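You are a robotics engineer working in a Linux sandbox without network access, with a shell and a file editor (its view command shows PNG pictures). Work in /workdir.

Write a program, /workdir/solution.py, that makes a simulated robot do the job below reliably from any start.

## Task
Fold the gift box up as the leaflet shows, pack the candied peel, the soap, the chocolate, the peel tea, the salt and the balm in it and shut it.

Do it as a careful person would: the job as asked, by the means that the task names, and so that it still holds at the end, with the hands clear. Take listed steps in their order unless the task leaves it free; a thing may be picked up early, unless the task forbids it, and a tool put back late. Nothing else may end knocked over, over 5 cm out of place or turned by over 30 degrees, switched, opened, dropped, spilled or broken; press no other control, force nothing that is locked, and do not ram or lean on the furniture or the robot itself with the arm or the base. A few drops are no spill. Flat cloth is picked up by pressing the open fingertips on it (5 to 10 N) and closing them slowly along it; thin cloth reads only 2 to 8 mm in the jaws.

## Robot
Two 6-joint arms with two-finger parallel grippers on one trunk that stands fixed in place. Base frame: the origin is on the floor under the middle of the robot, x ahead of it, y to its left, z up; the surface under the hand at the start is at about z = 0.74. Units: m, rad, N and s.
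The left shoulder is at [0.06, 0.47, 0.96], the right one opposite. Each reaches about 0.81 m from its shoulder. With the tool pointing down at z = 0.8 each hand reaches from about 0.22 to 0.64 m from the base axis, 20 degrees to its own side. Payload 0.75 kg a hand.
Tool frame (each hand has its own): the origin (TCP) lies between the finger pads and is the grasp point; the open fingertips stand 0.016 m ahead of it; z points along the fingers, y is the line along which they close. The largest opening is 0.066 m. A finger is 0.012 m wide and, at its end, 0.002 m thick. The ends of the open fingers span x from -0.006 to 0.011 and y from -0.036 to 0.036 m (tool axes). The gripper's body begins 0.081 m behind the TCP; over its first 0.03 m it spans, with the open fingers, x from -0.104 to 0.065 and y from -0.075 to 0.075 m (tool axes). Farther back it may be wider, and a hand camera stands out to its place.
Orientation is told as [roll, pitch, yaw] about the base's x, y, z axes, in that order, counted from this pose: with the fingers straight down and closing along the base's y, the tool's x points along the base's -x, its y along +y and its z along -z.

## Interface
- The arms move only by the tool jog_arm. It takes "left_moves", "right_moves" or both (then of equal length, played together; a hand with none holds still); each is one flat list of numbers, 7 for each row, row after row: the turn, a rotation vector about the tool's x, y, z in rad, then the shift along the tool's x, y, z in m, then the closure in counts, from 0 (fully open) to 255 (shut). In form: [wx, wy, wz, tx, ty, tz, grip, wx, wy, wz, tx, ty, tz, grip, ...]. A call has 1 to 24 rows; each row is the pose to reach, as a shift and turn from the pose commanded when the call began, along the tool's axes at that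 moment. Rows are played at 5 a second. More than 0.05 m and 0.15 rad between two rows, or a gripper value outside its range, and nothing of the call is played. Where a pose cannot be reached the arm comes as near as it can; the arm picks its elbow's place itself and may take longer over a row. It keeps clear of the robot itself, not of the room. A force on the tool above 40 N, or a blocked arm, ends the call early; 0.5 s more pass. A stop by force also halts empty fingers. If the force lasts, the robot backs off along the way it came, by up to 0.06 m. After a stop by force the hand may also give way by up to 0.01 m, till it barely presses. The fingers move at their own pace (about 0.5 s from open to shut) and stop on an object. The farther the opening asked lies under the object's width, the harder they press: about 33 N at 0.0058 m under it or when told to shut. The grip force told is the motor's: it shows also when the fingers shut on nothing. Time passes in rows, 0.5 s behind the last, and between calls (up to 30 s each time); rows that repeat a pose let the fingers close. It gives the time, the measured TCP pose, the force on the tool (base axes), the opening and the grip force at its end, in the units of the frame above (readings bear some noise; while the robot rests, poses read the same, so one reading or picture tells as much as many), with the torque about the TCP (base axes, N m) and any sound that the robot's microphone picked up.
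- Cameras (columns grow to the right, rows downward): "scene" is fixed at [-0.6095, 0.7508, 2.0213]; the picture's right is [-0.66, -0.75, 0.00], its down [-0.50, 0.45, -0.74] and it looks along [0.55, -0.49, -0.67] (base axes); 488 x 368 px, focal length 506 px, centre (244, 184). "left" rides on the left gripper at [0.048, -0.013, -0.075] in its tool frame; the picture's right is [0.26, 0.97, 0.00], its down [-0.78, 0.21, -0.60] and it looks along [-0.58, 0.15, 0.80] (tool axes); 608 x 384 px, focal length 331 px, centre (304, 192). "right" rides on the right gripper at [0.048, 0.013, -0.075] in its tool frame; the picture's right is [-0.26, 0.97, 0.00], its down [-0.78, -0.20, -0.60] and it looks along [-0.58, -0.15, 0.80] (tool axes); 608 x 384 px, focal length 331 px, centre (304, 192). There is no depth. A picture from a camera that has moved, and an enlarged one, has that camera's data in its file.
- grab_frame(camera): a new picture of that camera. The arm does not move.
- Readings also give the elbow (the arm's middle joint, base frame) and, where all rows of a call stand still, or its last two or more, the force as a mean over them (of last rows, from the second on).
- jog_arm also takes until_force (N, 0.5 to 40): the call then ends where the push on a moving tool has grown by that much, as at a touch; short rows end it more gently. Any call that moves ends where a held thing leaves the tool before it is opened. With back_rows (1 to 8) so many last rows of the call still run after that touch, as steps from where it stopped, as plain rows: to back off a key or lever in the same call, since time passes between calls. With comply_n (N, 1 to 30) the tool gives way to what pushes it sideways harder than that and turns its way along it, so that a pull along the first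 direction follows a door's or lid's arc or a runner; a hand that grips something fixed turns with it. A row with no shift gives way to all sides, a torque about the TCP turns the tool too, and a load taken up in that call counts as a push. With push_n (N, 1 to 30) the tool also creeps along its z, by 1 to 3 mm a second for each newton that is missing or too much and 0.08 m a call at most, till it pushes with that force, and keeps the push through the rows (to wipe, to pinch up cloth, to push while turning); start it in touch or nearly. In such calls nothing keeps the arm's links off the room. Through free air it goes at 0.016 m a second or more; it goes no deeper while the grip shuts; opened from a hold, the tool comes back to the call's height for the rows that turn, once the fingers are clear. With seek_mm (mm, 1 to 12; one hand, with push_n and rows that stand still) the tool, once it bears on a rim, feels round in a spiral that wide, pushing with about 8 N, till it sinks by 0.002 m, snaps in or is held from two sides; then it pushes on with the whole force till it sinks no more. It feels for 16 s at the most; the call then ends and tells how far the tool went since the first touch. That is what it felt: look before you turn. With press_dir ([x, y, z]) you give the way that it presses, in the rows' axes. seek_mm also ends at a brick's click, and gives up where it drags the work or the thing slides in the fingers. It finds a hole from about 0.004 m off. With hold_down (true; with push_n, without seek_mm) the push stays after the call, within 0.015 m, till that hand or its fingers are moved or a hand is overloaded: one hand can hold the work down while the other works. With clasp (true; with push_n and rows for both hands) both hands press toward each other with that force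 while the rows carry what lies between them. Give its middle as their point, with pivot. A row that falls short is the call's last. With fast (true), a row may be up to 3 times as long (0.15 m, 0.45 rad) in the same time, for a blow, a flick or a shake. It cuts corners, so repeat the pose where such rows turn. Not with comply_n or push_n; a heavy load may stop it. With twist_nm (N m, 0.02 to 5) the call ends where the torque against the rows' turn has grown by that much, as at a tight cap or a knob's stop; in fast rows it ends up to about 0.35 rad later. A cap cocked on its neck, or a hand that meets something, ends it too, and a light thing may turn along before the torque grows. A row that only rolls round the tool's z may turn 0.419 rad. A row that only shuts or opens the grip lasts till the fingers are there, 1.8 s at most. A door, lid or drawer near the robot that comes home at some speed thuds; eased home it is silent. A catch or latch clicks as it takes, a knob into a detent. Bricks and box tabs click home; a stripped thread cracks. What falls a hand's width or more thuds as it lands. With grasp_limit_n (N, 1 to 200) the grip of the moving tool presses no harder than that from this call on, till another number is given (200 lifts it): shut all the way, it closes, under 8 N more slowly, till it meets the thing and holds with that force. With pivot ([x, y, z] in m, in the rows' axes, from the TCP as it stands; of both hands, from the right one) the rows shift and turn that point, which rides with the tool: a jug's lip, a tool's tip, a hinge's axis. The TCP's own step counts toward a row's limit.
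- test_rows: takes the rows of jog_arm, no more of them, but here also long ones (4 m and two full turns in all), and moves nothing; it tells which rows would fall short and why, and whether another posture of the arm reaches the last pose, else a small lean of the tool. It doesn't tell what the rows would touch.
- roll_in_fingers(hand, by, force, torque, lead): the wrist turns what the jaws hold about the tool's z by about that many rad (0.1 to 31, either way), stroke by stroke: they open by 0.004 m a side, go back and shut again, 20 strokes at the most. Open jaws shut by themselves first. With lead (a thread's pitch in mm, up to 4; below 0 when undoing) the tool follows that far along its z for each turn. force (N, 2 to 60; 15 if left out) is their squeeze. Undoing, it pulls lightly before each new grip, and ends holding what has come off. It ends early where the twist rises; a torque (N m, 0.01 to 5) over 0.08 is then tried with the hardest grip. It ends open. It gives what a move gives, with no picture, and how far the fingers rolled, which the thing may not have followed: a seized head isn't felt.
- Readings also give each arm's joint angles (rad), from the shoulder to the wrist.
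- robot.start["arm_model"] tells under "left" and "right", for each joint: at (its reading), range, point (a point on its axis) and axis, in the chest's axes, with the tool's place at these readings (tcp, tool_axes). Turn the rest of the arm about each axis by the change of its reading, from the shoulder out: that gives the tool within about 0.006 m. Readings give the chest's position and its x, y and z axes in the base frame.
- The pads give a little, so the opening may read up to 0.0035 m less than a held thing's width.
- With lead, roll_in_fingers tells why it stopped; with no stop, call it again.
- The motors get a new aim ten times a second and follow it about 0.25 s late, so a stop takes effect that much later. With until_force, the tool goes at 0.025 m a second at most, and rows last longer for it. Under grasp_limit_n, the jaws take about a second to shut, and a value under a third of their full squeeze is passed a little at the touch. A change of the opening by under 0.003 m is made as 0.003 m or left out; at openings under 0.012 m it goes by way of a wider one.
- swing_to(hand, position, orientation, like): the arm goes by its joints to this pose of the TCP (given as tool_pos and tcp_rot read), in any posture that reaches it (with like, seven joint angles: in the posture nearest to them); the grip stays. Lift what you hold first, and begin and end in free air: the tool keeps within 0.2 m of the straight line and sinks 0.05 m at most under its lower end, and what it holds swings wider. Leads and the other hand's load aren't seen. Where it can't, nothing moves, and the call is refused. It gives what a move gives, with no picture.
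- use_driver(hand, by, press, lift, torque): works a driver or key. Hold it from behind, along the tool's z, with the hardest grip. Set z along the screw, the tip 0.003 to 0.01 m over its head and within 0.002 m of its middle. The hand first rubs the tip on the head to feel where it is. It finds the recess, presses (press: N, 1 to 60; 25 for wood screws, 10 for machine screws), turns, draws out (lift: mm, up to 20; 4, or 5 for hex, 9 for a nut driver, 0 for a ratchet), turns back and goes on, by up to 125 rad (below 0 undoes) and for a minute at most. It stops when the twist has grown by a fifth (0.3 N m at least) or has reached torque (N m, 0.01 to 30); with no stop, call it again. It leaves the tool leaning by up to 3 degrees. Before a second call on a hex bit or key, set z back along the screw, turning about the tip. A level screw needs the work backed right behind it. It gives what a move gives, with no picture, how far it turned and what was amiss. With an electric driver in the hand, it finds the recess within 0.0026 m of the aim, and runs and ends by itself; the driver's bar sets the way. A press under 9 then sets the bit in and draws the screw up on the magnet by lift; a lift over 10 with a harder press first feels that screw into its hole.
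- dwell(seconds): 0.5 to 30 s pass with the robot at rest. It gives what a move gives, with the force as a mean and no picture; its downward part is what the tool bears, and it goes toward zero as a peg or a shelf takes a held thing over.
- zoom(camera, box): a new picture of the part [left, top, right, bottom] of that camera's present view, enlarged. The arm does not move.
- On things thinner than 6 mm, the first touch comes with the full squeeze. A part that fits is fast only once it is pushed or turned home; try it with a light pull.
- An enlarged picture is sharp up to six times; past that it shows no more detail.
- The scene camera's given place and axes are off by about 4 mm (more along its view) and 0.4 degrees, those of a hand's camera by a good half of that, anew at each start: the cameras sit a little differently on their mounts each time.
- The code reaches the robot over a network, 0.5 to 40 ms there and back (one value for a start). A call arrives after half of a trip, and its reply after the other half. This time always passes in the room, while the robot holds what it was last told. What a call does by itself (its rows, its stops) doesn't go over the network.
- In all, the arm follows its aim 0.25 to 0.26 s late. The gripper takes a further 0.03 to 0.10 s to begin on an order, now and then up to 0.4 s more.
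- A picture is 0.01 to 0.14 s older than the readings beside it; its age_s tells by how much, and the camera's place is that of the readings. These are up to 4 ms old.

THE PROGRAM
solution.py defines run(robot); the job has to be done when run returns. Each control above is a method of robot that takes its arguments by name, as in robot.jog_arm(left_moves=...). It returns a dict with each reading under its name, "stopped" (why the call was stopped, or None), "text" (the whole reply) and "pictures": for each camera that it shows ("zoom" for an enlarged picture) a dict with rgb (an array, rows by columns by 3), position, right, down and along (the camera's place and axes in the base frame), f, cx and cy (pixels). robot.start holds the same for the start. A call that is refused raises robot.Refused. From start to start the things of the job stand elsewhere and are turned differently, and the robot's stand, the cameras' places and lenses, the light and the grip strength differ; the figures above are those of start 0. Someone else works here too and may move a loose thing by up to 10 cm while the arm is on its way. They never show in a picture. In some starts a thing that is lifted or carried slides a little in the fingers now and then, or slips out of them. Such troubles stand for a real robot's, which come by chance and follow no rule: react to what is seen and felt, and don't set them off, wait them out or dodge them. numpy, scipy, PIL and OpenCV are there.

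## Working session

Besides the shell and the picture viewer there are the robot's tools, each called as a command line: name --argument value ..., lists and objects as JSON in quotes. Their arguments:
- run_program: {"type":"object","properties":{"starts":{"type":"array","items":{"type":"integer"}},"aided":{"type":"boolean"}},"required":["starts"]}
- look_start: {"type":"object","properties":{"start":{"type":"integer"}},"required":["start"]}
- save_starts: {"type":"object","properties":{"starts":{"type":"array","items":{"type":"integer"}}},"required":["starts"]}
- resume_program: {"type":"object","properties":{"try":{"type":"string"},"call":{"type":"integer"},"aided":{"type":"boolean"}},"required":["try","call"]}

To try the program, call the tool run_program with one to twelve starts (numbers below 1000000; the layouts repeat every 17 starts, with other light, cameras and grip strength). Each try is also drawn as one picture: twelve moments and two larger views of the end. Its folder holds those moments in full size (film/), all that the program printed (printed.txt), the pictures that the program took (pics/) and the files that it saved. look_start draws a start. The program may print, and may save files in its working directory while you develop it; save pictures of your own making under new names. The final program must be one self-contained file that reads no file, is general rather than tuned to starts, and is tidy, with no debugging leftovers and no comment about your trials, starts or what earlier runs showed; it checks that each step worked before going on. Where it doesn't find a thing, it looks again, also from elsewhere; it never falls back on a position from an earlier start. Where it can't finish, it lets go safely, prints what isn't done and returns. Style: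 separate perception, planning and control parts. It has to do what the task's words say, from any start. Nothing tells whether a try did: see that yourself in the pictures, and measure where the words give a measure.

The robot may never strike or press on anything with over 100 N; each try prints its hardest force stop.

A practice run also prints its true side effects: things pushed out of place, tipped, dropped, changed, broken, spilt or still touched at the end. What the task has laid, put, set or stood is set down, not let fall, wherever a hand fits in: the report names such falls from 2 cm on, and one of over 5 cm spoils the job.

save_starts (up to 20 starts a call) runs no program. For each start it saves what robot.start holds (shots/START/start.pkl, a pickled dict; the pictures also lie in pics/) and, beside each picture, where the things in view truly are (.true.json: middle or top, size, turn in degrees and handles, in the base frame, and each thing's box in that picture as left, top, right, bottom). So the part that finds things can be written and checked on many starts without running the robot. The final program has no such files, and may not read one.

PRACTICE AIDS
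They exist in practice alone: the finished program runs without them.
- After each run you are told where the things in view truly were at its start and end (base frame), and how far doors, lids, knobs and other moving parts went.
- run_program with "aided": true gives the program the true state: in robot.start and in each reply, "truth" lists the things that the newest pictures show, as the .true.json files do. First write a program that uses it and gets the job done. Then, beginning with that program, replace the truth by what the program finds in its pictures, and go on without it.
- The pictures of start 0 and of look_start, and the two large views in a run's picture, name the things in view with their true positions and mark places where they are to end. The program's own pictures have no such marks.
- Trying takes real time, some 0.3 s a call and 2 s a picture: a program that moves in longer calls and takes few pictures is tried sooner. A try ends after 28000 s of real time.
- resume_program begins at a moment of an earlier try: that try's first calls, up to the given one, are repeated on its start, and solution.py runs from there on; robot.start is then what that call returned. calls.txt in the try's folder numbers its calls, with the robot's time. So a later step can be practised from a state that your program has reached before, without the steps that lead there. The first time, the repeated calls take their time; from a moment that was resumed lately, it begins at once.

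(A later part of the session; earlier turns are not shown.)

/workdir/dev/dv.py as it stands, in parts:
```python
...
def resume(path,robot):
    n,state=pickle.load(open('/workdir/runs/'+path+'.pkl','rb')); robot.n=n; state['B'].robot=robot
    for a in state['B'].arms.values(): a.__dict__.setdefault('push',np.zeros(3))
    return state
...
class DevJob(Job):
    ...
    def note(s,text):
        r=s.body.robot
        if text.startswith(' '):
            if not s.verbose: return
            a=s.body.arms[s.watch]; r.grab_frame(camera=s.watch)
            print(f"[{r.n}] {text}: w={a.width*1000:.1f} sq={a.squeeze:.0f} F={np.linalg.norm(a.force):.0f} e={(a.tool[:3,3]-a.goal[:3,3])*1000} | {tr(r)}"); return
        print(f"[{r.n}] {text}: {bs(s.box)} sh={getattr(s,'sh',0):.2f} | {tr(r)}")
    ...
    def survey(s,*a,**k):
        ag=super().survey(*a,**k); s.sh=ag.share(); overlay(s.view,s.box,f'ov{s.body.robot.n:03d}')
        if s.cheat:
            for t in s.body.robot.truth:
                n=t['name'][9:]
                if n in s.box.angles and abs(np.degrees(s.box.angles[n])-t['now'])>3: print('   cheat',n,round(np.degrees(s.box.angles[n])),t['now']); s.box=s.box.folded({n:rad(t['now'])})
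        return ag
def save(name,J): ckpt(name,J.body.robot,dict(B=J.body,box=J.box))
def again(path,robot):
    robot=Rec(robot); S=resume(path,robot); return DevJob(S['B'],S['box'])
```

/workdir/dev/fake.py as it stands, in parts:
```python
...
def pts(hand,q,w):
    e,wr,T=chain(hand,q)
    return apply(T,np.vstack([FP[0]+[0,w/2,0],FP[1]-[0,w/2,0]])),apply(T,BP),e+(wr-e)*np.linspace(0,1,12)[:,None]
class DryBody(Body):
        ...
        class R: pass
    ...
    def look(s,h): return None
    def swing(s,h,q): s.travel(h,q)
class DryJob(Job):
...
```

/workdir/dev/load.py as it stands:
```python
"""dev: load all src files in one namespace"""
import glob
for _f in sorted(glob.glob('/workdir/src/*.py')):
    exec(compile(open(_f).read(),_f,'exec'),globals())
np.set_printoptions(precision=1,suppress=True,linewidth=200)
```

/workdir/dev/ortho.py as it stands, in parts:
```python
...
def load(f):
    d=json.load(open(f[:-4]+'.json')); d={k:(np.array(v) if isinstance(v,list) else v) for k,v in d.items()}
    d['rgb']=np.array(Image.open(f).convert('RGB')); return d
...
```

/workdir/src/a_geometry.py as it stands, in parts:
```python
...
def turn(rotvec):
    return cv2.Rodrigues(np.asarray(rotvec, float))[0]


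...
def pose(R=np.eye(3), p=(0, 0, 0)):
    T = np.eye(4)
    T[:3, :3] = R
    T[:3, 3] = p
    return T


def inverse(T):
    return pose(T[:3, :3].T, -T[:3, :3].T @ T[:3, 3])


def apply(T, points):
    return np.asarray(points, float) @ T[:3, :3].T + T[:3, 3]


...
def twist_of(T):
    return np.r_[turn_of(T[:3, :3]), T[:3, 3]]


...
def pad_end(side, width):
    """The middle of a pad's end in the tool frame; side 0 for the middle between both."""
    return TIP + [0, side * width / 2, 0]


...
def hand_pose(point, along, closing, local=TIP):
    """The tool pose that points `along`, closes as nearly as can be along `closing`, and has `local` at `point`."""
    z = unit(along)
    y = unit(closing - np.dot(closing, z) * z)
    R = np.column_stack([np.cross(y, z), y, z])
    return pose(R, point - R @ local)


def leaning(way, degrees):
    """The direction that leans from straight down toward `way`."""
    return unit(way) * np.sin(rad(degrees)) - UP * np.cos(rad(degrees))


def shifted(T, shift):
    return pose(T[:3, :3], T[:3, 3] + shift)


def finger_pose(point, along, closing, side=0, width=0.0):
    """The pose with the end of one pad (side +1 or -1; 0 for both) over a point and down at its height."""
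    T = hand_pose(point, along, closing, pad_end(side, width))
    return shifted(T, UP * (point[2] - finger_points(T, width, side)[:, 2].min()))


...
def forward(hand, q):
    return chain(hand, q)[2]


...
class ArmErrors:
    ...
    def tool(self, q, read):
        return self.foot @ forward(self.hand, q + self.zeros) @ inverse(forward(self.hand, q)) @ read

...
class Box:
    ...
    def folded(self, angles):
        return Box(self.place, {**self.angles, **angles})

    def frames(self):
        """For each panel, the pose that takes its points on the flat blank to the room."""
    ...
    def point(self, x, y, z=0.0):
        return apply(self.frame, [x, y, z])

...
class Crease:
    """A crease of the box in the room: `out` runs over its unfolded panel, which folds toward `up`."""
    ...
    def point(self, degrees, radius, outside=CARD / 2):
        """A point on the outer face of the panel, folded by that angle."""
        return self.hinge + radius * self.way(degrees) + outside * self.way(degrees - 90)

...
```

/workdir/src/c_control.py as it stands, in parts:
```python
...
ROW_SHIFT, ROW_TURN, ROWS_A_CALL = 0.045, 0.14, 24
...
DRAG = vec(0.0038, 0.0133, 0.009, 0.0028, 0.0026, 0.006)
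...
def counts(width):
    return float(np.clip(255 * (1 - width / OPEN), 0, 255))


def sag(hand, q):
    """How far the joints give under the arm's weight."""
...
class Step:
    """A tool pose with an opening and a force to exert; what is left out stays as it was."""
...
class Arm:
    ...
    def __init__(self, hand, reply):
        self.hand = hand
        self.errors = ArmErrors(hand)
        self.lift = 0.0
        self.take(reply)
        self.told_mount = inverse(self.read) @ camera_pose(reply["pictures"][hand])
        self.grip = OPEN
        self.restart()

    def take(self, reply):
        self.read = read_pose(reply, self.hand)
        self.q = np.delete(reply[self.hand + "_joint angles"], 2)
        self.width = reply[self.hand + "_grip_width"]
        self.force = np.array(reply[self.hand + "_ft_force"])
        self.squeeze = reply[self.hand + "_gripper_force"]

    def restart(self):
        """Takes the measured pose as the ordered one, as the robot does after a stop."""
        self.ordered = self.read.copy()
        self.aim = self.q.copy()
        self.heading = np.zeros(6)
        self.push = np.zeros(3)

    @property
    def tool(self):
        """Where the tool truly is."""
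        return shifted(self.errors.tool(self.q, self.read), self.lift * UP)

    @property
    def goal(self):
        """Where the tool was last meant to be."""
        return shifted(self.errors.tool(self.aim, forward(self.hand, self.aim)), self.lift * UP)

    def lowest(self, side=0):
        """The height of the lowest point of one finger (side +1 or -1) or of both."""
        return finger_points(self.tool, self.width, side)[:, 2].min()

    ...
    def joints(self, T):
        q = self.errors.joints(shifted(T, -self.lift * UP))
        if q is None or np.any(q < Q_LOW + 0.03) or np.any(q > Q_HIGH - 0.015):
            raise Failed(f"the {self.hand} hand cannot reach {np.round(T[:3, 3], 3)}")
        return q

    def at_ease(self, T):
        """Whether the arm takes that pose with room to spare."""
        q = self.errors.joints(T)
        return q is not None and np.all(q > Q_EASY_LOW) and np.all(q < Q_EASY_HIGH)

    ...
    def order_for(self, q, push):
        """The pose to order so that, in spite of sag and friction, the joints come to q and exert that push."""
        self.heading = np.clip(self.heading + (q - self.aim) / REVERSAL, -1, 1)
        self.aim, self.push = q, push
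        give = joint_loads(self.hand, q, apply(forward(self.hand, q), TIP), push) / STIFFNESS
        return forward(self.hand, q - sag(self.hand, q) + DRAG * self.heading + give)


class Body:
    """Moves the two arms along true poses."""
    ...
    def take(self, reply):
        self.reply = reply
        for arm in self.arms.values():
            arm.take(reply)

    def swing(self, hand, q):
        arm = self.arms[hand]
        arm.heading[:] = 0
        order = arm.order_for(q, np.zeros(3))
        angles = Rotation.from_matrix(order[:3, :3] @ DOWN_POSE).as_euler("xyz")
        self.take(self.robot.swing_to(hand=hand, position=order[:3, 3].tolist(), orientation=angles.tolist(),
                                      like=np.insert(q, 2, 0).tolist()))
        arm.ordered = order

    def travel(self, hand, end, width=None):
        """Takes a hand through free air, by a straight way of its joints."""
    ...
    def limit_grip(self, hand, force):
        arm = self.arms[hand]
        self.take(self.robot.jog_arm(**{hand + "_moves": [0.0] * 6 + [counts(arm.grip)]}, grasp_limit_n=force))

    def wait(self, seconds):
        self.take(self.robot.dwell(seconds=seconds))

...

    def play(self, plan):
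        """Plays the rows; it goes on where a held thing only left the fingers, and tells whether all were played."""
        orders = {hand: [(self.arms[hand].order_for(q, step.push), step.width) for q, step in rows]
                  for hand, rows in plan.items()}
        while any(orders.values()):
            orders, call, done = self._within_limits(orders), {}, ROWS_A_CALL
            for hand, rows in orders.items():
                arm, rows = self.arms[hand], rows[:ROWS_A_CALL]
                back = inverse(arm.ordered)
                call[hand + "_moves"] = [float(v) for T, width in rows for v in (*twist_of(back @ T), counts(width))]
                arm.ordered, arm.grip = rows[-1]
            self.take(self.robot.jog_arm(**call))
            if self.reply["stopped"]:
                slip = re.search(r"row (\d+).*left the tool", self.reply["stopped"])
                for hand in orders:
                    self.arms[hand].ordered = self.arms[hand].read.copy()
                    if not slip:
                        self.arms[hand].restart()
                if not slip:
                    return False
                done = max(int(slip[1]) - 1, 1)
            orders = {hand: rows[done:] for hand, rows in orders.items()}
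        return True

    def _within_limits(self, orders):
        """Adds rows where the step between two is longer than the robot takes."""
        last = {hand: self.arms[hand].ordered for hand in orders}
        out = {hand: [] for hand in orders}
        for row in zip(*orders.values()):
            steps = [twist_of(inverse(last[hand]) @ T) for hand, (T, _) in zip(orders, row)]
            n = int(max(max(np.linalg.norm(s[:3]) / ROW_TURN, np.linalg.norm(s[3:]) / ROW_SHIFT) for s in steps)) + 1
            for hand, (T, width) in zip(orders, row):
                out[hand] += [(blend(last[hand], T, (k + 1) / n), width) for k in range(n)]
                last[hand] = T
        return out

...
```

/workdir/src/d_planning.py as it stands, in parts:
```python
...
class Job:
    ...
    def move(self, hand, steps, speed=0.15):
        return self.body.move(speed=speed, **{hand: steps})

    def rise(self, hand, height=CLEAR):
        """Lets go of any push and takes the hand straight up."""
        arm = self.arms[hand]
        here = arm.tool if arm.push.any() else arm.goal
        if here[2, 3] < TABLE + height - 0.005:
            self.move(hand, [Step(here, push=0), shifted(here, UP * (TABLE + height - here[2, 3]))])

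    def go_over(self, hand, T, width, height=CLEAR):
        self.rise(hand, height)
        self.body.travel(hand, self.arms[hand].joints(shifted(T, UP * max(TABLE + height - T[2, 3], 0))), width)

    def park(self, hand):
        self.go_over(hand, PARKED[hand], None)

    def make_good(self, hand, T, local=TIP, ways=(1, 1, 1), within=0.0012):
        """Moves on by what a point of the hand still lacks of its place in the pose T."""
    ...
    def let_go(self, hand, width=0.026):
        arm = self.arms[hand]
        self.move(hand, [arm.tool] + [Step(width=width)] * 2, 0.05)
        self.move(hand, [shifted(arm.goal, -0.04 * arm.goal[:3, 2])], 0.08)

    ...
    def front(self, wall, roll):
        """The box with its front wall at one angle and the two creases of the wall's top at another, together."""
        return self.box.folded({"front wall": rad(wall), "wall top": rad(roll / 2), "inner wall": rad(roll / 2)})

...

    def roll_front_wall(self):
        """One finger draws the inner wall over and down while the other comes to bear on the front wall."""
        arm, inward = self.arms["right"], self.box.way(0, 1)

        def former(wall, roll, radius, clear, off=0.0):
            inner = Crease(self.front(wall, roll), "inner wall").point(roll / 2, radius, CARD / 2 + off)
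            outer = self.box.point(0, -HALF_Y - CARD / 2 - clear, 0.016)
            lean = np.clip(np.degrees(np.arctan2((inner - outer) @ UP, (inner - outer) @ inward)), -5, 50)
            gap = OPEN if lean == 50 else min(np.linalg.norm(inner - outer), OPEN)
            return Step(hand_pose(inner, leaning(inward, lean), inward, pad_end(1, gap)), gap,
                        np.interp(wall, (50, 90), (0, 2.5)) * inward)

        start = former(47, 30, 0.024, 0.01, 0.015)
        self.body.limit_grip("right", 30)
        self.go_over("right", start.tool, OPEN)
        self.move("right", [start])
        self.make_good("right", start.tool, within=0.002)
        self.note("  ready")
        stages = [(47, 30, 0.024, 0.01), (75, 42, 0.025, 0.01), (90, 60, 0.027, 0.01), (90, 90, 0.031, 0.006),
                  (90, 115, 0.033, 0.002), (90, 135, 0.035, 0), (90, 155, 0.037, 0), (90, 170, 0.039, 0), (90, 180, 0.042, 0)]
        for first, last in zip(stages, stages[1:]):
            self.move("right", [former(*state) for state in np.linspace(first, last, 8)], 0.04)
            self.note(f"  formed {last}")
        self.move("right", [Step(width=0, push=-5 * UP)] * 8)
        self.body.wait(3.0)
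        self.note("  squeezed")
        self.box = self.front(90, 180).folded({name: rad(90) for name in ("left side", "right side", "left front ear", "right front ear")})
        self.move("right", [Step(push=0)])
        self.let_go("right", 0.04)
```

resume_program --try "029_start11" --call 579 --aided true

```text
start 11: the program ran to its end; ended at 927 s after 29 calls; force stops 1, the hardest at 40 N; side effects: none; picture: runs/030_start11/film.png
truly, at the start (base frame, m): gift box middle [0.399, 0.06, 0.741], turned 14.0 degrees; candied peel middle [0.353, -0.23, 0.749], turned -71.0 degrees; gift box inside top [0.398, 0.061, 0.743], turned 14.0 degrees; soap middle [0.479, -0.242, 0.749], turned -123.0 degrees; chocolate middle [0.572, -0.156, 0.748], turned -77.0 degrees; peel tea middle [0.299, -0.372, 0.749], turned -97.0 degrees; salt middle [0.419, -0.365, 0.749], turned -114.0 degrees; balm middle [0.607, -0.331, 0.748], turned -76.0 degrees; gift box left side middle [0.278, 0.029, 0.741], turned to 0.0 degrees (shut 90.0, open 0.0); gift box left front ear middle [0.305, -0.075, 0.741], turned to -0.0 degrees (shut 90.0, open 0.0); gift box left back ear middle [0.252, 0.133, 0.741], turned to 0.0 degrees (shut 90.0, open 0.0); gift box front wall middle [0.426, -0.046, 0.741], turned to -0.0 degrees (shut 90.0, open 0.0); gift box wall top middle [0.433, -0.076, 0.741], turned to -0.0 degrees (shut 90.0, open 0.0); gift box back wall middle [0.372, 0.166, 0.741], turned to -0.0 degrees (shut 90.0, open 0.0); gift box inner wall middle [0.441, -0.106, 0.741], turned to -0.0 degrees (shut 90.0, open 0.0); gift box left lid wing middle [0.236, 0.242, 0.741], turned to 0.0 degrees (shut 90.0, open 0.0)
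truly, at the end (base frame, m): gift box middle [0.377, 0.115, 0.742], turned 2.0 degrees; candied peel middle [0.353, -0.23, 0.749], turned -71.0 degrees; gift box inside top [0.377, 0.117, 0.743], turned 2.0 degrees; soap middle [0.479, -0.242, 0.749], turned -123.0 degrees; chocolate middle [0.572, -0.156, 0.748], turned -77.0 degrees; salt middle [0.419, -0.365, 0.749], turned -114.0 degrees; balm middle [0.607, -0.331, 0.748], turned -76.0 degrees; gift box front wall middle [0.38, 0.017, 0.764], turned to 53.9 degrees (shut 90.0, open 0.0); gift box left front ear middle [0.307, 0.03, 0.773], turned to 80.6 degrees (shut 90.0, open 0.0); gift box right front ear middle [0.453, 0.034, 0.774], turned to 79.6 degrees (shut 90.0, open 0.0); gift box left side middle [0.276, 0.112, 0.769], turned to 80.4 degrees (shut 90.0, open 0.0); gift box wall top middle [0.38, 0.0, 0.789], turned to 13.0 degrees (shut 90.0, open 0.0); gift box right side middle [0.479, 0.118, 0.769], turned to 79.0 degrees (shut 90.0, open 0.0); gift box inner wall middle [0.38, 0.005, 0.818], turned to 37.4 degrees (shut 90.0, open 0.0); gift box left back ear middle [0.301, 0.199, 0.773], turned to 75.6 degrees (shut 90.0, open 0.0); gift box back wall middle [0.374, 0.224, 0.741], turned to -0.0 degrees (shut 90.0, open 0.0)
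truly, parts that move: gift box left side turns from 90 (shut) to 0 (open) degrees: 0 at the start, 0 to 80.4 on the way, 80.4 at the end; gift box left front ear turns from 90 (shut) to 0 (open) degrees: -0 at the start, -0 to 112.9 on the way, 80.6 at the end; gift box left back ear turns from 90 (shut) to 0 (open) degrees: 0 at the start, 0 to 75.7 on the way, 75.6 at the end; gift box front wall turns from 90 (shut) to 0 (open) degrees: -0 at the start, -2.1 to 95.3 on the way, 53.9 at the end; gift box wall top turns from 90 (shut) to 0 (open) degrees: -0 at the start, -0 to 27.7 on the way, 13 at the end; gift box back wall turns from 90 (shut) to 0 (open) degrees: -0 at the start, -0 to 0.2 on the way, -0 at the end; gift box inner wall turns from 90 (shut) to 0 (open) degrees: -0 at the start, -1.3 to 71.2 on the way, 37.4 at the end; gift box left lid wing turns from 90 (shut) to 0 (open) degrees: 0 at the start, 0 to 0 on the way, 0 at the end
[583]   ready: w=65.9 sq=0 F=6 e=[ 0.3 -0.8 -1.1] | box [0.37, 0.045, 0.741] y0 t0 RS=74 LS=76 RBE=75 LBE=76 RFE=79 FW=47 WT=9 IW=21
[585]   formed (75, 42, 0.025, 0.01): w=65.9 sq=0 F=9 e=[1.7 0.2 0.5] | box [0.37, 0.045, 0.741] y0 t0 RS=74 RBE=75 LBE=76 RFE=84 LFE=84 FW=73 WT=15 IW=31
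[587]   formed (90, 60, 0.027, 0.01): w=65.9 sq=0 F=11 e=[ 1.5 -0.2  2.5] | box [0.37, 0.045, 0.741] y0 t0 RS=74 RBE=75 LBE=76 RFE=97 LFE=95 FW=92 WT=16 IW=37
[589]   formed (90, 90, 0.031, 0.006): w=62.2 sq=0 F=11 e=[3.4 2.  7.2] | box [0.37, 0.045, 0.741] y0 t0 RS=75 RBE=75 LBE=76 RFE=108 LFE=109 FW=95 WT=24 IW=47
[591]   formed (90, 115, 0.033, 0.002): w=49.1 sq=1 F=31 e=[ 5.   5.  19.2] | box [0.371, 0.045, 0.741] y0 t0 RS=76 RBE=75 LBE=76 RFE=111 LFE=112 FW=95 WT=25 IW=50
[593]   formed (90, 135, 0.035, 0): w=41.6 sq=11 F=38 e=[ 5.7  8.  27.4] | box [0.371, 0.046, 0.741] y0 t0 RS=77 RBE=75 LBE=76 RFE=113 LFE=113 FW=95 WT=26 IW=55
  STOP 594 stopped in row 7 (right hand): the force on the tool passed its limit at 40 N (the readings are from after the stop); the commanded pose is now the measured one
[595]   formed (90, 155, 0.037, 0): w=41.4 sq=7 F=4 e=[ 0.4 -0.2 -0.5] | box [0.372, 0.047, 0.741] y0 t0 RS=79 RBE=75 LBE=76 RFE=110 LFE=110 FW=94 WT=25 IW=61
[597]   formed (90, 170, 0.039, 0): w=21.8 sq=17 F=21 e=[10.3 20.5 42.2] | box [0.375, 0.058, 0.741] y1 t0 RS=79 RBE=75 LBE=76 RFE=104 LFE=104 FW=93 WT=20 IW=71
[599]   formed (90, 180, 0.042, 0): w=15.3 sq=14 F=22 e=[10.3 23.5 48.1] | box [0.375, 0.058, 0.741] y1 t0 RS=80 RBE=75 LBE=76 RFE=104 LFE=104 FW=93 WT=24 IW=67
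[602]   squeezed: w=10.5 sq=24 F=31 e=[10.3 21.7 47.9] | box [0.375, 0.058, 0.741] y1 t0 RS=81 RBE=75 LBE=76 RFE=105 LFE=105 FW=92 WT=28 IW=66
[608] roll: (385.4,99.1,1.5) RS=90 LS=90 RBE=75 LBE=75 RFE=90 LFE=90 FW=90 WT=90 IW=90 sh=0.87 | box [0.377, 0.115, 0.742] y2 t0 RS=79 LS=80 LBE=76 RFE=80 LFE=81 FW=54 WT=13 IW=37
CKPT rolled 608
```

```bash
cd /workdir && python3 - <<'EOF'
p='src/d_planning.py'; s=open(p).read()
i=s.index("    def roll_front_wall(self):")
s=s[:i]+'''    def former(self, wall, top, inner, radius, clear, off=0.0):
        """One fingertip on the inner wall and the other just clear of the front wall, with the creases so folded."""
        inward = self.box.way(0, 1)
        box = self.box.folded({"front wall": rad(wall), "wall top": rad(top), "inner wall": rad(inner)})
        tip = Crease(box, "inner wall").point(inner, radius, CARD / 2 + off)
        span = tip - Crease(box, "front wall").point(wall, 0.026, CARD / 2 + clear)
        lean = np.clip(np.degrees(np.arctan2(span @ UP, span @ inward)), -5, 52)
        gap = min(np.linalg.norm(span), OPEN)
        return Step(hand_pose(tip, leaning(inward, lean), inward, pad_end(1, gap)), gap,
                    np.interp(wall, (50, 90), (0, 2)) * inward)

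    def roll_front_wall(self, stages):
        """One finger draws the inner wall over and down while the other comes to bear on the front wall."""
        start = self.former(*stages[0])
        self.body.limit_grip("right", 30)
        self.go_over("right", start.tool, OPEN)
        self.move("right", [start])
        self.make_good("right", start.tool, within=0.002)
        self.note("  ready")
        for first, last in zip(stages, stages[1:]):
            self.move("right", [self.former(*state) for state in np.linspace(first, last, 8)], 0.04)
            self.note(f"  formed {last[:3]}")
        self.move("right", [Step(width=0, push=-5 * UP)] * 8)
        self.body.wait(3.0)
        self.note("  squeezed")
        self.box = self.front(90, 180).folded({name: rad(90) for name in ("left side", "right side", "left front ear", "right front ear")})
'''
open(p,'w').write(s)
EOF
cat > solution.py <<'EOF'
import sys; sys.path.insert(0,'/workdir/dev')
from dv import *
def run(robot):
    J=again('029_start11/rolled',robot); J.watch='right'
    J.box=Box([0.371,0.040,0.01],J.box.angles)
    st=[(52,32,72,0.028,0.015,0.02),(52,32,72,0.028,0,0.012),(70,32,72,0.028,0,0.006),(88,35,75,0.028,0,0),(90,50,85,0.029,0,0),(90,70,90,0.030,0,0),(90,82,90,0.031,0,0),(90,90,90,0.032,0,0)]
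    J.roll_front_wall(st); save('sq',J)
    arm=J.arms['right']; T=arm.goal
    for a in (-5,-10,-15,-20):
        c=apply(T,TIP); R=turn(J.box.way(1,0)*rad(a))
        J.move('right',[pose(R,c-R@c)@T],0.02); J.note(f'  tilt {a}')
    J.move('right',[T],0.03); J.note('  back')
    J.move("right", [Step(push=0)]); J.let_go("right", 0.04)
    J.survey('right',0,-0.05); J.note('roll'); save('rolled',J)
EOF
```

```text
(no output)
```

resume_program --try "029_start11" --call 628 --aided true

```text
start 11: the program crashed; ended at 977 s after 29 calls; force stops 0; side effects: gift box inner is still touched; picture: runs/031_start11/film.png
truly, at the start (base frame, m): gift box middle [0.399, 0.06, 0.741], turned 14.0 degrees; candied peel middle [0.353, -0.23, 0.749], turned -71.0 degrees; gift box inside top [0.398, 0.061, 0.743], turned 14.0 degrees; soap middle [0.479, -0.242, 0.749], turned -123.0 degrees; chocolate middle [0.572, -0.156, 0.748], turned -77.0 degrees; peel tea middle [0.299, -0.372, 0.749], turned -97.0 degrees; salt middle [0.419, -0.365, 0.749], turned -114.0 degrees; balm middle [0.607, -0.331, 0.748], turned -76.0 degrees; gift box left side middle [0.278, 0.029, 0.741], turned to 0.0 degrees (shut 90.0, open 0.0); gift box left front ear middle [0.305, -0.075, 0.741], turned to -0.0 degrees (shut 90.0, open 0.0); gift box left back ear middle [0.252, 0.133, 0.741], turned to 0.0 degrees (shut 90.0, open 0.0); gift box front wall middle [0.426, -0.046, 0.741], turned to -0.0 degrees (shut 90.0, open 0.0); gift box wall top middle [0.433, -0.076, 0.741], turned to -0.0 degrees (shut 90.0, open 0.0); gift box back wall middle [0.372, 0.166, 0.741], turned to -0.0 degrees (shut 90.0, open 0.0); gift box inner wall middle [0.441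, -0.106, 0.741], turned to -0.0 degrees (shut 90.0, open 0.0); gift box left lid wing middle [0.236, 0.242, 0.741], turned to 0.0 degrees (shut 90.0, open 0.0)
truly, at the end (base frame, m): gift box middle [0.369, 0.103, 0.742], turned 1.0 degrees; candied peel middle [0.353, -0.23, 0.749], turned -71.0 degrees; gift box inside top [0.369, 0.104, 0.743], turned 1.0 degrees; soap middle [0.479, -0.242, 0.749], turned -123.0 degrees; chocolate middle [0.572, -0.156, 0.748], turned -77.0 degrees; peel tea middle [0.299, -0.372, 0.749], turned -97.0 degrees; salt middle [0.419, -0.365, 0.749], turned -114.0 degrees; balm middle [0.607, -0.331, 0.748], turned -76.0 degrees; gift box inner wall middle [0.371, -0.014, 0.791], turned to 75.8 degrees (shut 90.0, open 0.0); gift box front wall middle [0.371, -0.004, 0.753], turned to 25.5 degrees (shut 90.0, open 0.0); gift box right front ear middle [0.445, 0.018, 0.774], turned to 73.9 degrees (shut 90.0, open 0.0); gift box left front ear middle [0.298, 0.018, 0.773], turned to 79.9 degrees (shut 90.0, open 0.0); gift box right side middle [0.471, 0.105, 0.769], turned to 79.1 degrees (shut 90.0, open 0.0); gift box left side middle [0.268, 0.101, 0.769], turned to 80.4 degrees (shut 90.0, open 0.0); gift box right back ear middle [0.441, 0.19, 0.774], turned to 75.1 degrees (shut 90.0, open 0.0); gift box back wall middle [0.367, 0.212, 0.742], turned to -0.2 degrees (shut 90.0, open 0.0)
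truly, parts that move: gift box left side turns from 90 (shut) to 0 (open) degrees: 0 at the start, 0 to 87.7 on the way, 80.4 at the end; gift box left front ear turns from 90 (shut) to 0 (open) degrees: -0 at the start, -0 to 101 on the way, 79.9 at the end; gift box left back ear turns from 90 (shut) to 0 (open) degrees: 0 at the start, 0 to 75.6 on the way, 75.6 at the end; gift box front wall turns from 90 (shut) to 0 (open) degrees: -0 at the start, -0 to 92.7 on the way, 25.5 at the end; gift box wall top turns from 90 (shut) to 0 (open) degrees: -0 at the start, -0 to 36.2 on the way, 32.7 at the end; gift box back wall turns from 90 (shut) to 0 (open) degrees: -0 at the start, -0.6 to -0 on the way, -0.2 at the end; gift box inner wall turns from 90 (shut) to 0 (open) degrees: -0 at the start, -0 to 123.9 on the way, 75.8 at the end; gift box left lid wing turns from 90 (shut) to 0 (open) degrees: 0 at the start, 0 to 0 on the way, 0 at the end
42, 0.742] y1 t0 RS=79 LS=80 RBE=75 LBE=76 RFE=79 LFE=80 FW=52 WT=32 IW=72
[638]   formed (70, 32, 72): w=50.0 sq=0 F=8 e=[ 3.3  5.2 11.4] | box [0.37, 0.059, 0.742] y1 t0 RS=79 LS=80 RBE=75 LBE=76 RFE=79 LFE=80 FW=52 WT=32 IW=72
[640]   formed (88, 35, 75): w=41.2 sq=0 F=6 e=[ 2.7  6.8 13.3] | box [0.37, 0.078, 0.742] y1 t0 RS=79 LS=80 RBE=75 LBE=76 RFE=79 LFE=80 FW=52 WT=32 IW=72
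[642]   formed (90, 50, 85): w=33.4 sq=6 F=9 e=[ 3.2 13.4 21.6] | box [0.37, 0.08, 0.741] y1 t0 RS=78 LS=79 RBE=75 LBE=76 RFE=92 LFE=89 FW=62 WT=31 IW=75
[644]   formed (90, 70, 90): w=20.2 sq=3 F=15 e=[ 4.1 19.  30.3] | box [0.37, 0.081, 0.741] y1 t0 RS=80 LS=80 RBE=75 LBE=76 RFE=101 LFE=97 FW=68 WT=29 IW=77
[646]   formed (90, 82, 90): w=12.2 sq=0 F=18 e=[ 4.5 18.5 33.7] | box [0.37, 0.081, 0.742] y1 t0 RS=80 LS=81 RBE=75 LBE=76 RFE=91 LFE=88 FW=61 WT=33 IW=75
[648]   formed (90, 90, 90): w=7.6 sq=0 F=16 e=[ 4.3 15.7 34.5] | box [0.37, 0.081, 0.742] y1 t0 RS=82 LS=82 RBE=75 RFE=81 LFE=81 FW=53 WT=35 IW=75
[651]   squeezed: w=0.0 sq=19 F=4 e=[2.  3.9 9.8] | box [0.368, 0.094, 0.742] y1 t0 RS=79 LS=80 RBE=75 RFE=74 LFE=80 FW=16 WT=36 IW=87
CKPT sq 651
[653]   tilt -5: w=0.0 sq=19 F=14 e=[4.3 1.1 6.5] | box [0.369, 0.1, 0.742] y1 t0 RS=79 LS=80 RBE=75 LBE=76 RFE=74 LFE=80 FW=19 IW=76
[655]   tilt -10: w=0.0 sq=18 F=15 e=[4.5 1.6 6.3] | box [0.369, 0.101, 0.742] y1 t0 RS=79 LS=80 RBE=75 LBE=76 RFE=74 LFE=80 FW=20 IW=75
[657]   tilt -15: w=0.0 sq=18 F=17 e=[4.7 2.9 6.3] | box [0.369, 0.103, 0.742] y1 t0 RS=79 LS=80 RBE=75 LBE=76 RFE=74 LFE=80 FW=26 IW=76
Traceback (most recent call last):
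  File "solution.py", line 11, in run
    J.move('right',[pose(R,c-R@c)@T],0.02); J.note(f'  tilt {a}')
    ~~~~~~^^^^^^^^^^^^^^^^^^^^^^^^^^^^^^^^
  File "/workdir/src/d_planning.py", line 33, in move
    return self.body.move(speed=speed, **{hand: steps})
           ~~~~~~~~~~~~~~^^^^^^^^^^^^^^^^^^^^^^^^^^^^^^
  File "/workdir/src/c_control.py", line 182, in move
    plan[hand] += [(self.arms[hand].joints(step.tool), step) for step in steps]
                    ~~~~~~~~~~~~~~~~~~~~~~^^^^^^^^^^^
  File "/workdir/src/c_control.py", line 99, in joints
    raise Failed(f"the {self.hand} hand cannot reach {np.round(T[:3, 3], 3)}")
load.Failed: the right hand cannot reach [ 0.4 -0.   0.8]
```

```bash
cd /workdir && cat > dev/t2.py <<'EOF'
import sys; sys.path.insert(0,'/workdir/dev')
from dv import *
for f in ('029_start11/held','029_start11/raised','029_start11/rolled','030_start11/rolled','031_start11/sq'):
    n,S=pickle.load(open(f'/workdir/runs/{f}.pkl','rb')); a=S['B'].arms['left']
    print(f,n,a.read[:3,3]*1000,a.ordered[:3,3]*1000,a.force, a.lowest()*1000)
print(S['B'].reply['text'])
EOF
python3 dev/t2.py
```

```text
029_start11/held 559 [366.9  92.2 753.5] [358.7 103.5 736.9] [ 3.3 -0.8 18.8] 742.2522343756775
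029_start11/raised 579 [367.   92.1 753.5] [358.7 103.5 736.9] [ 2.6 -3.4 18.4] 742.2556117394446
029_start11/rolled 628 [367.6  91.1 754.4] [358.7 103.5 736.9] [ 1.1 -0.9  0.4] 743.1560798787905
030_start11/rolled 608 [369.7  94.2 754.2] [358.7 103.5 736.9] [ 2.  -1.   0.5] 742.9336133837303
031_start11/sq 651 [367.8  91.  754.6] [358.7 103.5 736.9] [ 1.3 -2.   0.2] 743.3526471581118
clock: 974.2
left_tool_pos: [0.3678, 0.091, 0.7546]
left_tcp_rot: [-0.597, -0.028, -0.059]
left_ft_force: [1.3, -2.0, 0.2]
left_mean force: [1.49, -1.32, -0.04]
left_ft_torque: [-0.03, 0.08, 0.05]
left_grip_width: 0.0
left_gripper_force: 19.2
left_joint angles: [0.71, 0.658, 0.0, 1.848, 1.136, 0.499, -0.347]
left_elbow: [0.2348, 0.3197, 1.1611]
right_tool_pos: [0.378, -0.0339, 0.7906]
right_tcp_rot: [-0.061, 0.003, -0.002]
right_ft_force: [-1.5, -2.1, 3.2]
right_mean force: [-1.49, -2.18, 3.66]
right_ft_torque: [0.09, 0.0, 0.11]
right_grip_width: 0.0
right_gripper_force: 19.2
right_joint angles: [0.953, 0.897, 0.0, 1.052, -0.033, 1.246, 0.965]
right_elbow: [0.2169, -0.2493, 1.1009]
chest position: [-0.0, 0.0002, 0.9599]
chest axes: [[1.0, 0.0, 0.0], [0.0, 1.0, 0.0], [0.0, 0.0, 1.0]]
```

```bash
cd /workdir && cat > dev/t2.py <<'EOF'
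import sys; sys.path.insert(0,'/workdir/dev')
from dv import *
for f in ('029_start11/held','029_start11/raised','029_start11/rolled','030_start11/rolled'):
    n,S=pickle.load(open(f'/workdir/runs/{f}.pkl','rb')); a=S['B'].arms['right']
    print(f,n,(a.tool[:3,3]-a.goal[:3,3])*1000,(a.read[:3,3]-a.ordered[:3,3])*1000,(a.q-a.aim)*1000,a.force)
EOF
python3 dev/t2.py
```

```text
029_start11/held 559 [ 0.6 -0.5 -0.1] [-1.7 -5.6 -7.8] [-1.3 -2.6  3.9 -2.1 -4.  -4.7] [-5.7 -7.7 -1. ]
029_start11/raised 579 [ 0.9 -0.2 -1.6] [-1.5 -5.3 -9.3] [-0.4  2.8  1.3 -4.1 -2.9 -0.6] [-5.1 -7.3 -0.3]
029_start11/rolled 628 [ 2.3  2.1 12.5] [ 0.2 -3.4 -9.6] [  0.6 -20.6  -8.3  -4.    0.1   1.3] [ 0.5  0.3 -4.3]
030_start11/rolled 608 [ 0.9  0.6 10.4] [ 2.3 -1.8 -6.6] [  1.9 -20.8  -1.4  -4.    0.6   6.3] [ 6.9  9.7 -0.7]
```

```bash
cd /workdir && python3 - <<'EOF'
p='src/c_control.py'; s=open(p).read()
i=s.index("    def restart(self):"); j=s.index("    @property\n    def tool")
s=s[:i]+'''    def halted(self):
        """At the start and after a stop the robot just holds the arm where it is."""
        self.ordered = forward(self.hand, self.q - sag(self.hand, self.q))
        self.adrift = True

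    def give_up(self):
        """Drops what the arm was last meant to do."""
        self.wanted, self.aim = self.ordered, self.q.copy()
        self.heading, self.push = np.zeros(6), np.zeros(3)

'''+s[j:]
s=s.replace("""        self.grip = OPEN
        self.restart()
""","""        self.grip = OPEN
        self.halted()
        self.give_up()
""")
s=s.replace("""        return forward(self.hand, q - sag(self.hand, q) + DRAG * self.heading + give)
""","""        self.wanted = forward(self.hand, q - sag(self.hand, q) + DRAG * self.heading + give)
        return self.wanted
""")
s=s.replace("        arm.ordered = order\n","        arm.ordered, arm.adrift = order, False\n")
i=s.index("    def play(self, plan):"); j=s.index("    def _within_limits")
s=s[:i]+'''    def play(self, plan):
        """Plays the rows, and goes on where a held thing only left the fingers; tells whether all were played."""
        orders = {hand: [(self.arms[hand].order_for(q, step.push), step.width) for q, step in rows]
                  for hand, rows in plan.items()}
        played = True
        while any(orders.values()):
            orders, call, done = self._within_limits(orders), {}, ROWS_A_CALL
            for hand, rows in orders.items():
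                arm, rows = self.arms[hand], rows[:ROWS_A_CALL]
                back = inverse(arm.ordered)
                call[hand + "_moves"] = [float(v) for T, width in rows for v in (*twist_of(back @ T), counts(width))]
                arm.ordered, arm.grip = rows[-1]
            self.take(self.robot.jog_arm(**call))
            if not self.reply["stopped"]:
                orders = {hand: rows[done:] for hand, rows in orders.items()}
                continue
            for arm in self.arms.values():
                arm.halted()
            slip = re.search(r"row (\\d+).*left the tool", self.reply["stopped"])
            if slip:
                orders = {hand: rows[max(int(slip[1]) - 1, 1):] or rows[-1:] for hand, rows in orders.items()}
            else:
                for hand in orders:
                    self.arms[hand].give_up()
                orders, played = {}, False
            count = max([1, *map(len, orders.values())])
            orders = {hand: orders.get(hand, [(arm.wanted, arm.grip)] * count) for hand, arm in self.arms.items()}
        return played

'''+s[j:]
open(p,'w').write(s)
p='src/d_planning.py'; s=open(p).read()
s=s.replace("""        self.rise(hand, height)
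        self.body.travel(hand, self.arms[hand].joints(shifted(T, UP * max(TABLE + height - T[2, 3], 0))), width)
""","""        arm = self.arms[hand]
        self.rise(hand, height)
        if arm.adrift:
            self.body.swing(hand, arm.aim)
        self.body.travel(hand, arm.joints(shifted(T, UP * max(TABLE + height - T[2, 3], 0))), width)
""")
open(p,'w').write(s)
p='dev/dv.py'; s=open(p).read()
s=s.replace("a.__dict__.setdefault('push',np.zeros(3))","a.__dict__.setdefault('adrift',False); a.__dict__.setdefault('wanted',a.ordered)")
open(p,'w').write(s)
p='dev/fake.py'; s=open(p).read()
s=s.replace("def swing(s,h,q): s.travel(h,q)","def swing(s,h,q): s.arms[h].adrift=False; s.travel(h,q)")
open(p,'w').write(s)
EOF
cat > solution.py <<'EOF'
import sys; sys.path.insert(0,'/workdir/dev')
from dv import *
def run(robot):
    J=again('029_start11/rolled',robot); J.watch='right'
    J.box=Box([0.371,0.040,0.01],J.box.angles)
    J.arms['right'].adrift=True; J.arms['left'].halted(); J.move('left',[Step(push=-16*UP)]); print(J.arms['left'].force)
    st=[(52,32,72,0.028,0.015,0.02),(52,32,72,0.028,0,0.012),(70,32,72,0.028,0,0.006),(88,35,75,0.028,0,0),(90,50,85,0.029,0,0),(90,70,90,0.030,0,0),(90,82,90,0.031,0,0),(90,90,90,0.032,0,0)]
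    J.roll_front_wall(st); save('sq',J)
    arm=J.arms['right']; T=arm.goal
    for a in (-5,-10):
        c=apply(T,TIP); R=turn(J.box.way(1,0)*rad(a))
        J.move('right',[pose(R,c-R@c)@T],0.02); J.note(f'  tilt {a}')
    J.move('right',[T],0.03); J.note('  back')
    J.move("right", [Step(push=0)]); J.let_go("right", 0.04)
    J.survey('right',0,-0.05); J.note('roll'); save('rolled',J)
EOF
```

```text
(no output)
```

resume_program --try "029_start11" --call 628 --aided true

```text
start 11: the program ran to its end; ended at 989 s after 39 calls; force stops 0; side effects: gift box is still touched; picture: runs/032_start11/film.png
truly, at the start (base frame, m): gift box middle [0.399, 0.06, 0.741], turned 14.0 degrees; candied peel middle [0.353, -0.23, 0.749], turned -71.0 degrees; gift box inside top [0.398, 0.061, 0.743], turned 14.0 degrees; soap middle [0.479, -0.242, 0.749], turned -123.0 degrees; chocolate middle [0.572, -0.156, 0.748], turned -77.0 degrees; peel tea middle [0.299, -0.372, 0.749], turned -97.0 degrees; salt middle [0.419, -0.365, 0.749], turned -114.0 degrees; balm middle [0.607, -0.331, 0.748], turned -76.0 degrees; gift box left side middle [0.278, 0.029, 0.741], turned to 0.0 degrees (shut 90.0, open 0.0); gift box left front ear middle [0.305, -0.075, 0.741], turned to -0.0 degrees (shut 90.0, open 0.0); gift box left back ear middle [0.252, 0.133, 0.741], turned to 0.0 degrees (shut 90.0, open 0.0); gift box front wall middle [0.426, -0.046, 0.741], turned to -0.0 degrees (shut 90.0, open 0.0); gift box wall top middle [0.433, -0.076, 0.741], turned to -0.0 degrees (shut 90.0, open 0.0); gift box back wall middle [0.372, 0.166, 0.741], turned to -0.0 degrees (shut 90.0, open 0.0); gift box inner wall middle [0.441, -0.106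, 0.741], turned to -0.0 degrees (shut 90.0, open 0.0); gift box left lid wing middle [0.236, 0.242, 0.741], turned to 0.0 degrees (shut 90.0, open 0.0)
truly, at the end (base frame, m): gift box middle [0.371, 0.046, 0.741], turned 1.0 degrees; candied peel middle [0.353, -0.23, 0.749], turned -71.0 degrees; gift box inside top [0.371, 0.048, 0.743], turned 1.0 degrees; chocolate middle [0.572, -0.156, 0.748], turned -77.0 degrees; salt middle [0.419, -0.365, 0.749], turned -114.0 degrees; balm middle [0.607, -0.331, 0.748], turned -76.0 degrees; gift box back wall middle [0.368, 0.155, 0.741], turned to 0.0 degrees (shut 90.0, open 0.0); gift box right back ear middle [0.443, 0.134, 0.774], turned to 75.1 degrees (shut 90.0, open 0.0); gift box left back ear middle [0.296, 0.13, 0.773], turned to 75.6 degrees (shut 90.0, open 0.0); gift box right side middle [0.473, 0.049, 0.769], turned to 79.1 degrees (shut 90.0, open 0.0); gift box left side middle [0.27, 0.044, 0.769], turned to 80.5 degrees (shut 90.0, open 0.0); gift box inner wall middle [0.373, -0.044, 0.802], turned to 72.5 degrees (shut 90.0, open 0.0); gift box wall top middle [0.374, -0.069, 0.788], turned to 33.9 degrees (shut 90.0, open 0.0); gift box front wall middle [0.373, -0.052, 0.763], turned to 52.1 degrees (shut 90.0, open 0.0); gift box right front ear middle [0.446, -0.036, 0.774], turned to 79.1 degrees (shut 90.0, open 0.0); gift box left front ear middle [0.3, -0.039, 0.773], turned to 80.1 degrees (shut 90.0, open 0.0)
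truly, parts that move: gift box left side turns from 90 (shut) to 0 (open) degrees: 0 at the start, 0 to 87.9 on the way, 80.5 at the end; gift box left front ear turns from 90 (shut) to 0 (open) degrees: -0 at the start, -0 to 90 on the way, 80.1 at the end; gift box left back ear turns from 90 (shut) to 0 (open) degrees: 0 at the start, 0 to 75.6 on the way, 75.6 at the end; gift box front wall turns from 90 (shut) to 0 (open) degrees: -0 at the start, -0 to 90.5 on the way, 52.1 at the end; gift box wall top turns from 90 (shut) to 0 (open) degrees: -0 at the start, -0 to 60.5 on the way, 33.9 at the end; gift box back wall turns from 90 (shut) to 0 (open) degrees: -0 at the start, -0 to -0 on the way, 0 at the end; gift box inner wall turns from 90 (shut) to 0 (open) degrees: -0 at the start, -0 to 121.2 on the way, 72.5 at the end; gift box left lid wing turns from 90 (shut) to 0 (open) degrees: 0 at the start, 0 to 0 on the way, 0 at the end
[ 0.2 -4.1 17.7]
[634]   ready: w=65.9 sq=0 F=7 e=[ 0.1 -0.1 -0.5] | box [0.37, 0.044, 0.741] y1 t0 RS=79 LS=80 RBE=75 LBE=76 RFE=79 LFE=80 FW=52 WT=32 IW=72
[636]   formed (52, 32, 72): w=52.9 sq=0 F=8 e=[1.4 0.5 0.2] | box [0.37, 0.044, 0.741] y1 t0 RS=79 LS=80 RBE=75 LBE=76 RFE=79 LFE=80 FW=52 WT=32 IW=72
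[638]   formed (70, 32, 72): w=47.5 sq=0 F=9 e=[0.6 0.8 0. ] | box [0.37, 0.044, 0.741] y1 t0 RS=78 LS=80 RBE=75 LBE=76 RFE=80 LFE=81 FW=56 WT=32 IW=73
  STOP 639 stopped in row 8 (right hand): the held thing left the tool; the commanded pose is now the measured one
[641]   formed (88, 35, 75): w=41.2 sq=1 F=3 e=[5.5 1.4 7.3] | box [0.371, 0.046, 0.741] y2 t0 RS=80 LS=81 RBE=75 LBE=76 RFE=88 LFE=88 FW=83 WT=28 IW=72
  STOP 642 stopped in row 8 (right hand): the held thing left the tool; the commanded pose is now the measured one
[644]   formed (90, 50, 85): w=31.1 sq=2 F=11 e=[5.5 3.8 7.5] | box [0.371, 0.047, 0.741] y2 t0 RS=83 LS=83 RBE=75 LBE=76 RFE=90 LFE=90 FW=88 WT=32 IW=93
[646]   formed (90, 70, 90): w=23.3 sq=14 F=10 e=[ 5.6  6.6 11. ] | box [0.371, 0.047, 0.741] y2 t0 RS=84 LS=84 RBE=75 LBE=76 RFE=90 LFE=90 FW=89 WT=34 IW=106
[648]   formed (90, 82, 90): w=16.8 sq=13 F=10 e=[ 5.5  6.6 10.8] | box [0.371, 0.047, 0.741] y2 t0 RS=86 LS=86 LBE=76 RFE=90 LFE=90 FW=89 WT=45 IW=112
[650]   formed (90, 90, 90): w=10.3 sq=8 F=15 e=[ 5.7  6.  10.1] | box [0.371, 0.047, 0.741] y2 t0 RS=88 LS=88 LBE=76 RFE=90 LFE=90 FW=90 WT=54 IW=121
[653]   squeezed: w=8.4 sq=24 F=19 e=[5.8 5.2 9.2] | box [0.371, 0.047, 0.741] y2 t0 RS=88 LS=88 LBE=76 RFE=90 LFE=90 FW=90 WT=59 IW=120
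CKPT sq 653
[655]   tilt -5: w=9.2 sq=25 F=13 e=[5.8 4.9 8.9] | box [0.371, 0.047, 0.741] y2 t0 RS=88 LS=88 LBE=76 RFE=90 LFE=90 FW=90 WT=60 IW=119
[657]   tilt -10: w=11.1 sq=24 F=15 e=[6.  4.3 8.5] | box [0.371, 0.047, 0.741] y2 t0 RS=88 LS=88 LBE=76 RFE=90 LFE=90 FW=90 WT=60 IW=119
[659]   back: w=8.4 sq=25 F=18 e=[5.4 4.9 7.4] | box [0.371, 0.046, 0.741] y1 t0 RS=88 LS=88 LBE=76 RFE=90 LFE=90 FW=90 WT=60 IW=119
[667] roll: (379.9,16.4,1.3) RS=90 LS=90 RBE=75 LBE=75 RFE=90 LFE=90 FW=90 WT=90 IW=90 sh=0.68 | box [0.371, 0.046, 0.741] y1 t0 RS=79 LS=80 RBE=75 LBE=76 RFE=79 LFE=80 FW=52 WT=34 IW=72
CKPT rolled 667
```

```bash
cd /workdir && cat > dev/t2.py <<'EOF'
import sys; sys.path.insert(0,'/workdir/dev')
from fake import *
n,S=pickle.load(open('/workdir/runs/032_start11/sq.pkl','rb')); B=S['B']; box=Box([0.371,0.043,0.03],S['box'].angles)
R=B.arms['right']; L=B.arms['left']
print(apply(inverse(box.frame),apply(R.tool,TIP))*1000)
PR=np.vstack(pts('right',R.q,R.width)[:2]); tree=cKDTree(PR)
fr=box.frames(); rim=cKDTree(np.einsum('nij,nj->ni',np.array([fr[n] for n in NAMES])[RIM_PANEL][:,:3],np.c_[RIM_POINT,np.ones(len(RIM_POINT))]))
out=[]
for az in range(-90,31,15):
  for lean in (15,25,35,45):
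    for roll in range(0,360,30):
      T=finger_pose(box.point(-0.065,-0.078,0.06),leaning(vec(np.cos(rad(az)),np.sin(rad(az)),0),lean),vec(np.cos(rad(roll)),np.sin(rad(roll)),0))
      if not L.at_ease(T): continue
      P=pts('left',L.joints(T),0); A=np.vstack(P[:2])
      out.append((min(tree.query(A)[0].min(),rim.query(P[1])[0].min(),np.maximum(A[:,0]-0.183,A[:,2]-0.835).min())*1000,az,lean,roll,np.round(L.joints(T),1)))
for o in sorted(out,key=lambda o:-o[0])[:12]: print(o)
EOF
python3 dev/t2.py
```

```text
[  4.6 -76.3  33.5]
(np.float64(9.379367844433437), 15, 35, 60, array([ 1.3,  0.9,  1. , -0.7,  1.3,  1.1]))
(np.float64(9.04694312325316), -30, 35, 180, array([ 1.3,  0.6,  1.6, -0.8,  0.6, -2.8]))
(np.float64(9.044485601576252), -30, 35, 0, array([ 1.3,  0.7,  1.6, -0.8,  0.6,  0.3]))
(np.float64(7.685846954530062), 30, 35, 180, array([ 1.3,  1.1,  0.8, -0.6,  1.5,  2.9]))
(np.float64(7.420444598263409), 15, 35, 150, array([ 1.3,  0.9,  1. , -0.7,  1.3,  2.5]))
(np.float64(6.949363326141711), 0, 35, 0, array([ 1.3,  0.8,  1.2, -0.7,  1. ,  0.1]))
(np.float64(6.930396170270725), -30, 35, 30, array([ 1.3,  0.7,  1.6, -0.8,  0.6,  0.9]))
(np.float64(6.894860491561183), -15, 35, 0, array([ 1.3,  0.7,  1.4, -0.8,  0.8,  0.3]))
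(np.float64(6.711348764018004), -45, 45, 60, array([ 1.2,  0.6,  1.8, -1.5,  0.3,  2. ]))
(np.float64(6.555686412714488), -30, 35, 210, array([ 1.3,  0.6,  1.6, -0.8,  0.6, -2.3]))
(np.float64(6.326538783513691), -15, 35, 180, array([ 1.3,  0.7,  1.5, -0.8,  0.8, -2.9]))
(np.float64(6.135742789723286), -30, 45, 90, array([ 1.3,  0.6,  1.7, -1.3,  0.6,  2.2]))
```

```bash
cd /workdir && cat > solution.py <<'EOF'
import sys; sys.path.insert(0,'/workdir/dev')
from dv import *
def run(robot):
    J=again('032_start11/sq',robot); J.watch='right'
    J.box=Box([0.371,0.043,0.03],J.box.angles); box=J.box; L=J.arms['left']; R=J.arms['right']
    J.body.limit_grip('right',8); J.move('right',[Step(R.tool,0.0,-3*UP)]*3); J.note('  loose')
    az,lean,roll=-30,35,0
    T=finger_pose(box.point(-0.072,-0.078,0.06),leaning(vec(np.cos(rad(az)),np.sin(rad(az)),0),lean),vec(np.cos(rad(roll)),np.sin(rad(roll)),0))
    far=shifted(T,vec(0.02,0.09,0.03))
    J.move('left',[Step(L.tool,push=0),shifted(L.tool,vec(0,0.02,0.08))]); J.body.swing('left',L.aim); J.body.travel('left',L.joints(far),0)
    near=shifted(T,0.012*UP)
    J.move('left',[near],0.05); J.make_good('left',near); J.note('  near'); J.body.robot.grab_frame(camera='left')
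    J.move('left',[shifted(L.goal,-0.012*UP)],0.03)
    for f in (4,8,12,16,20,24):
        J.move('left',[Step(push=-f*UP)]*3); J.note(f'  press {f} {apply(inverse(box.frame),apply(L.tool,TIP))*1000} {L.force}')
    J.body.robot.grab_frame(camera='left')
    J.body.limit_grip('right',30); J.move('right',[Step(width=0)]*5); J.note('  squeeze')
    J.move('left',[Step(push=0),shifted(L.goal,0.015*UP),far],0.05); J.note('  off')
    J.park('left')
    J.move("right", [Step(push=0)]); J.let_go("right", 0.04)
    J.survey('right',0,-0.05); J.note('roll'); save('rolled',J)
EOF
```

```text
(no output)
```

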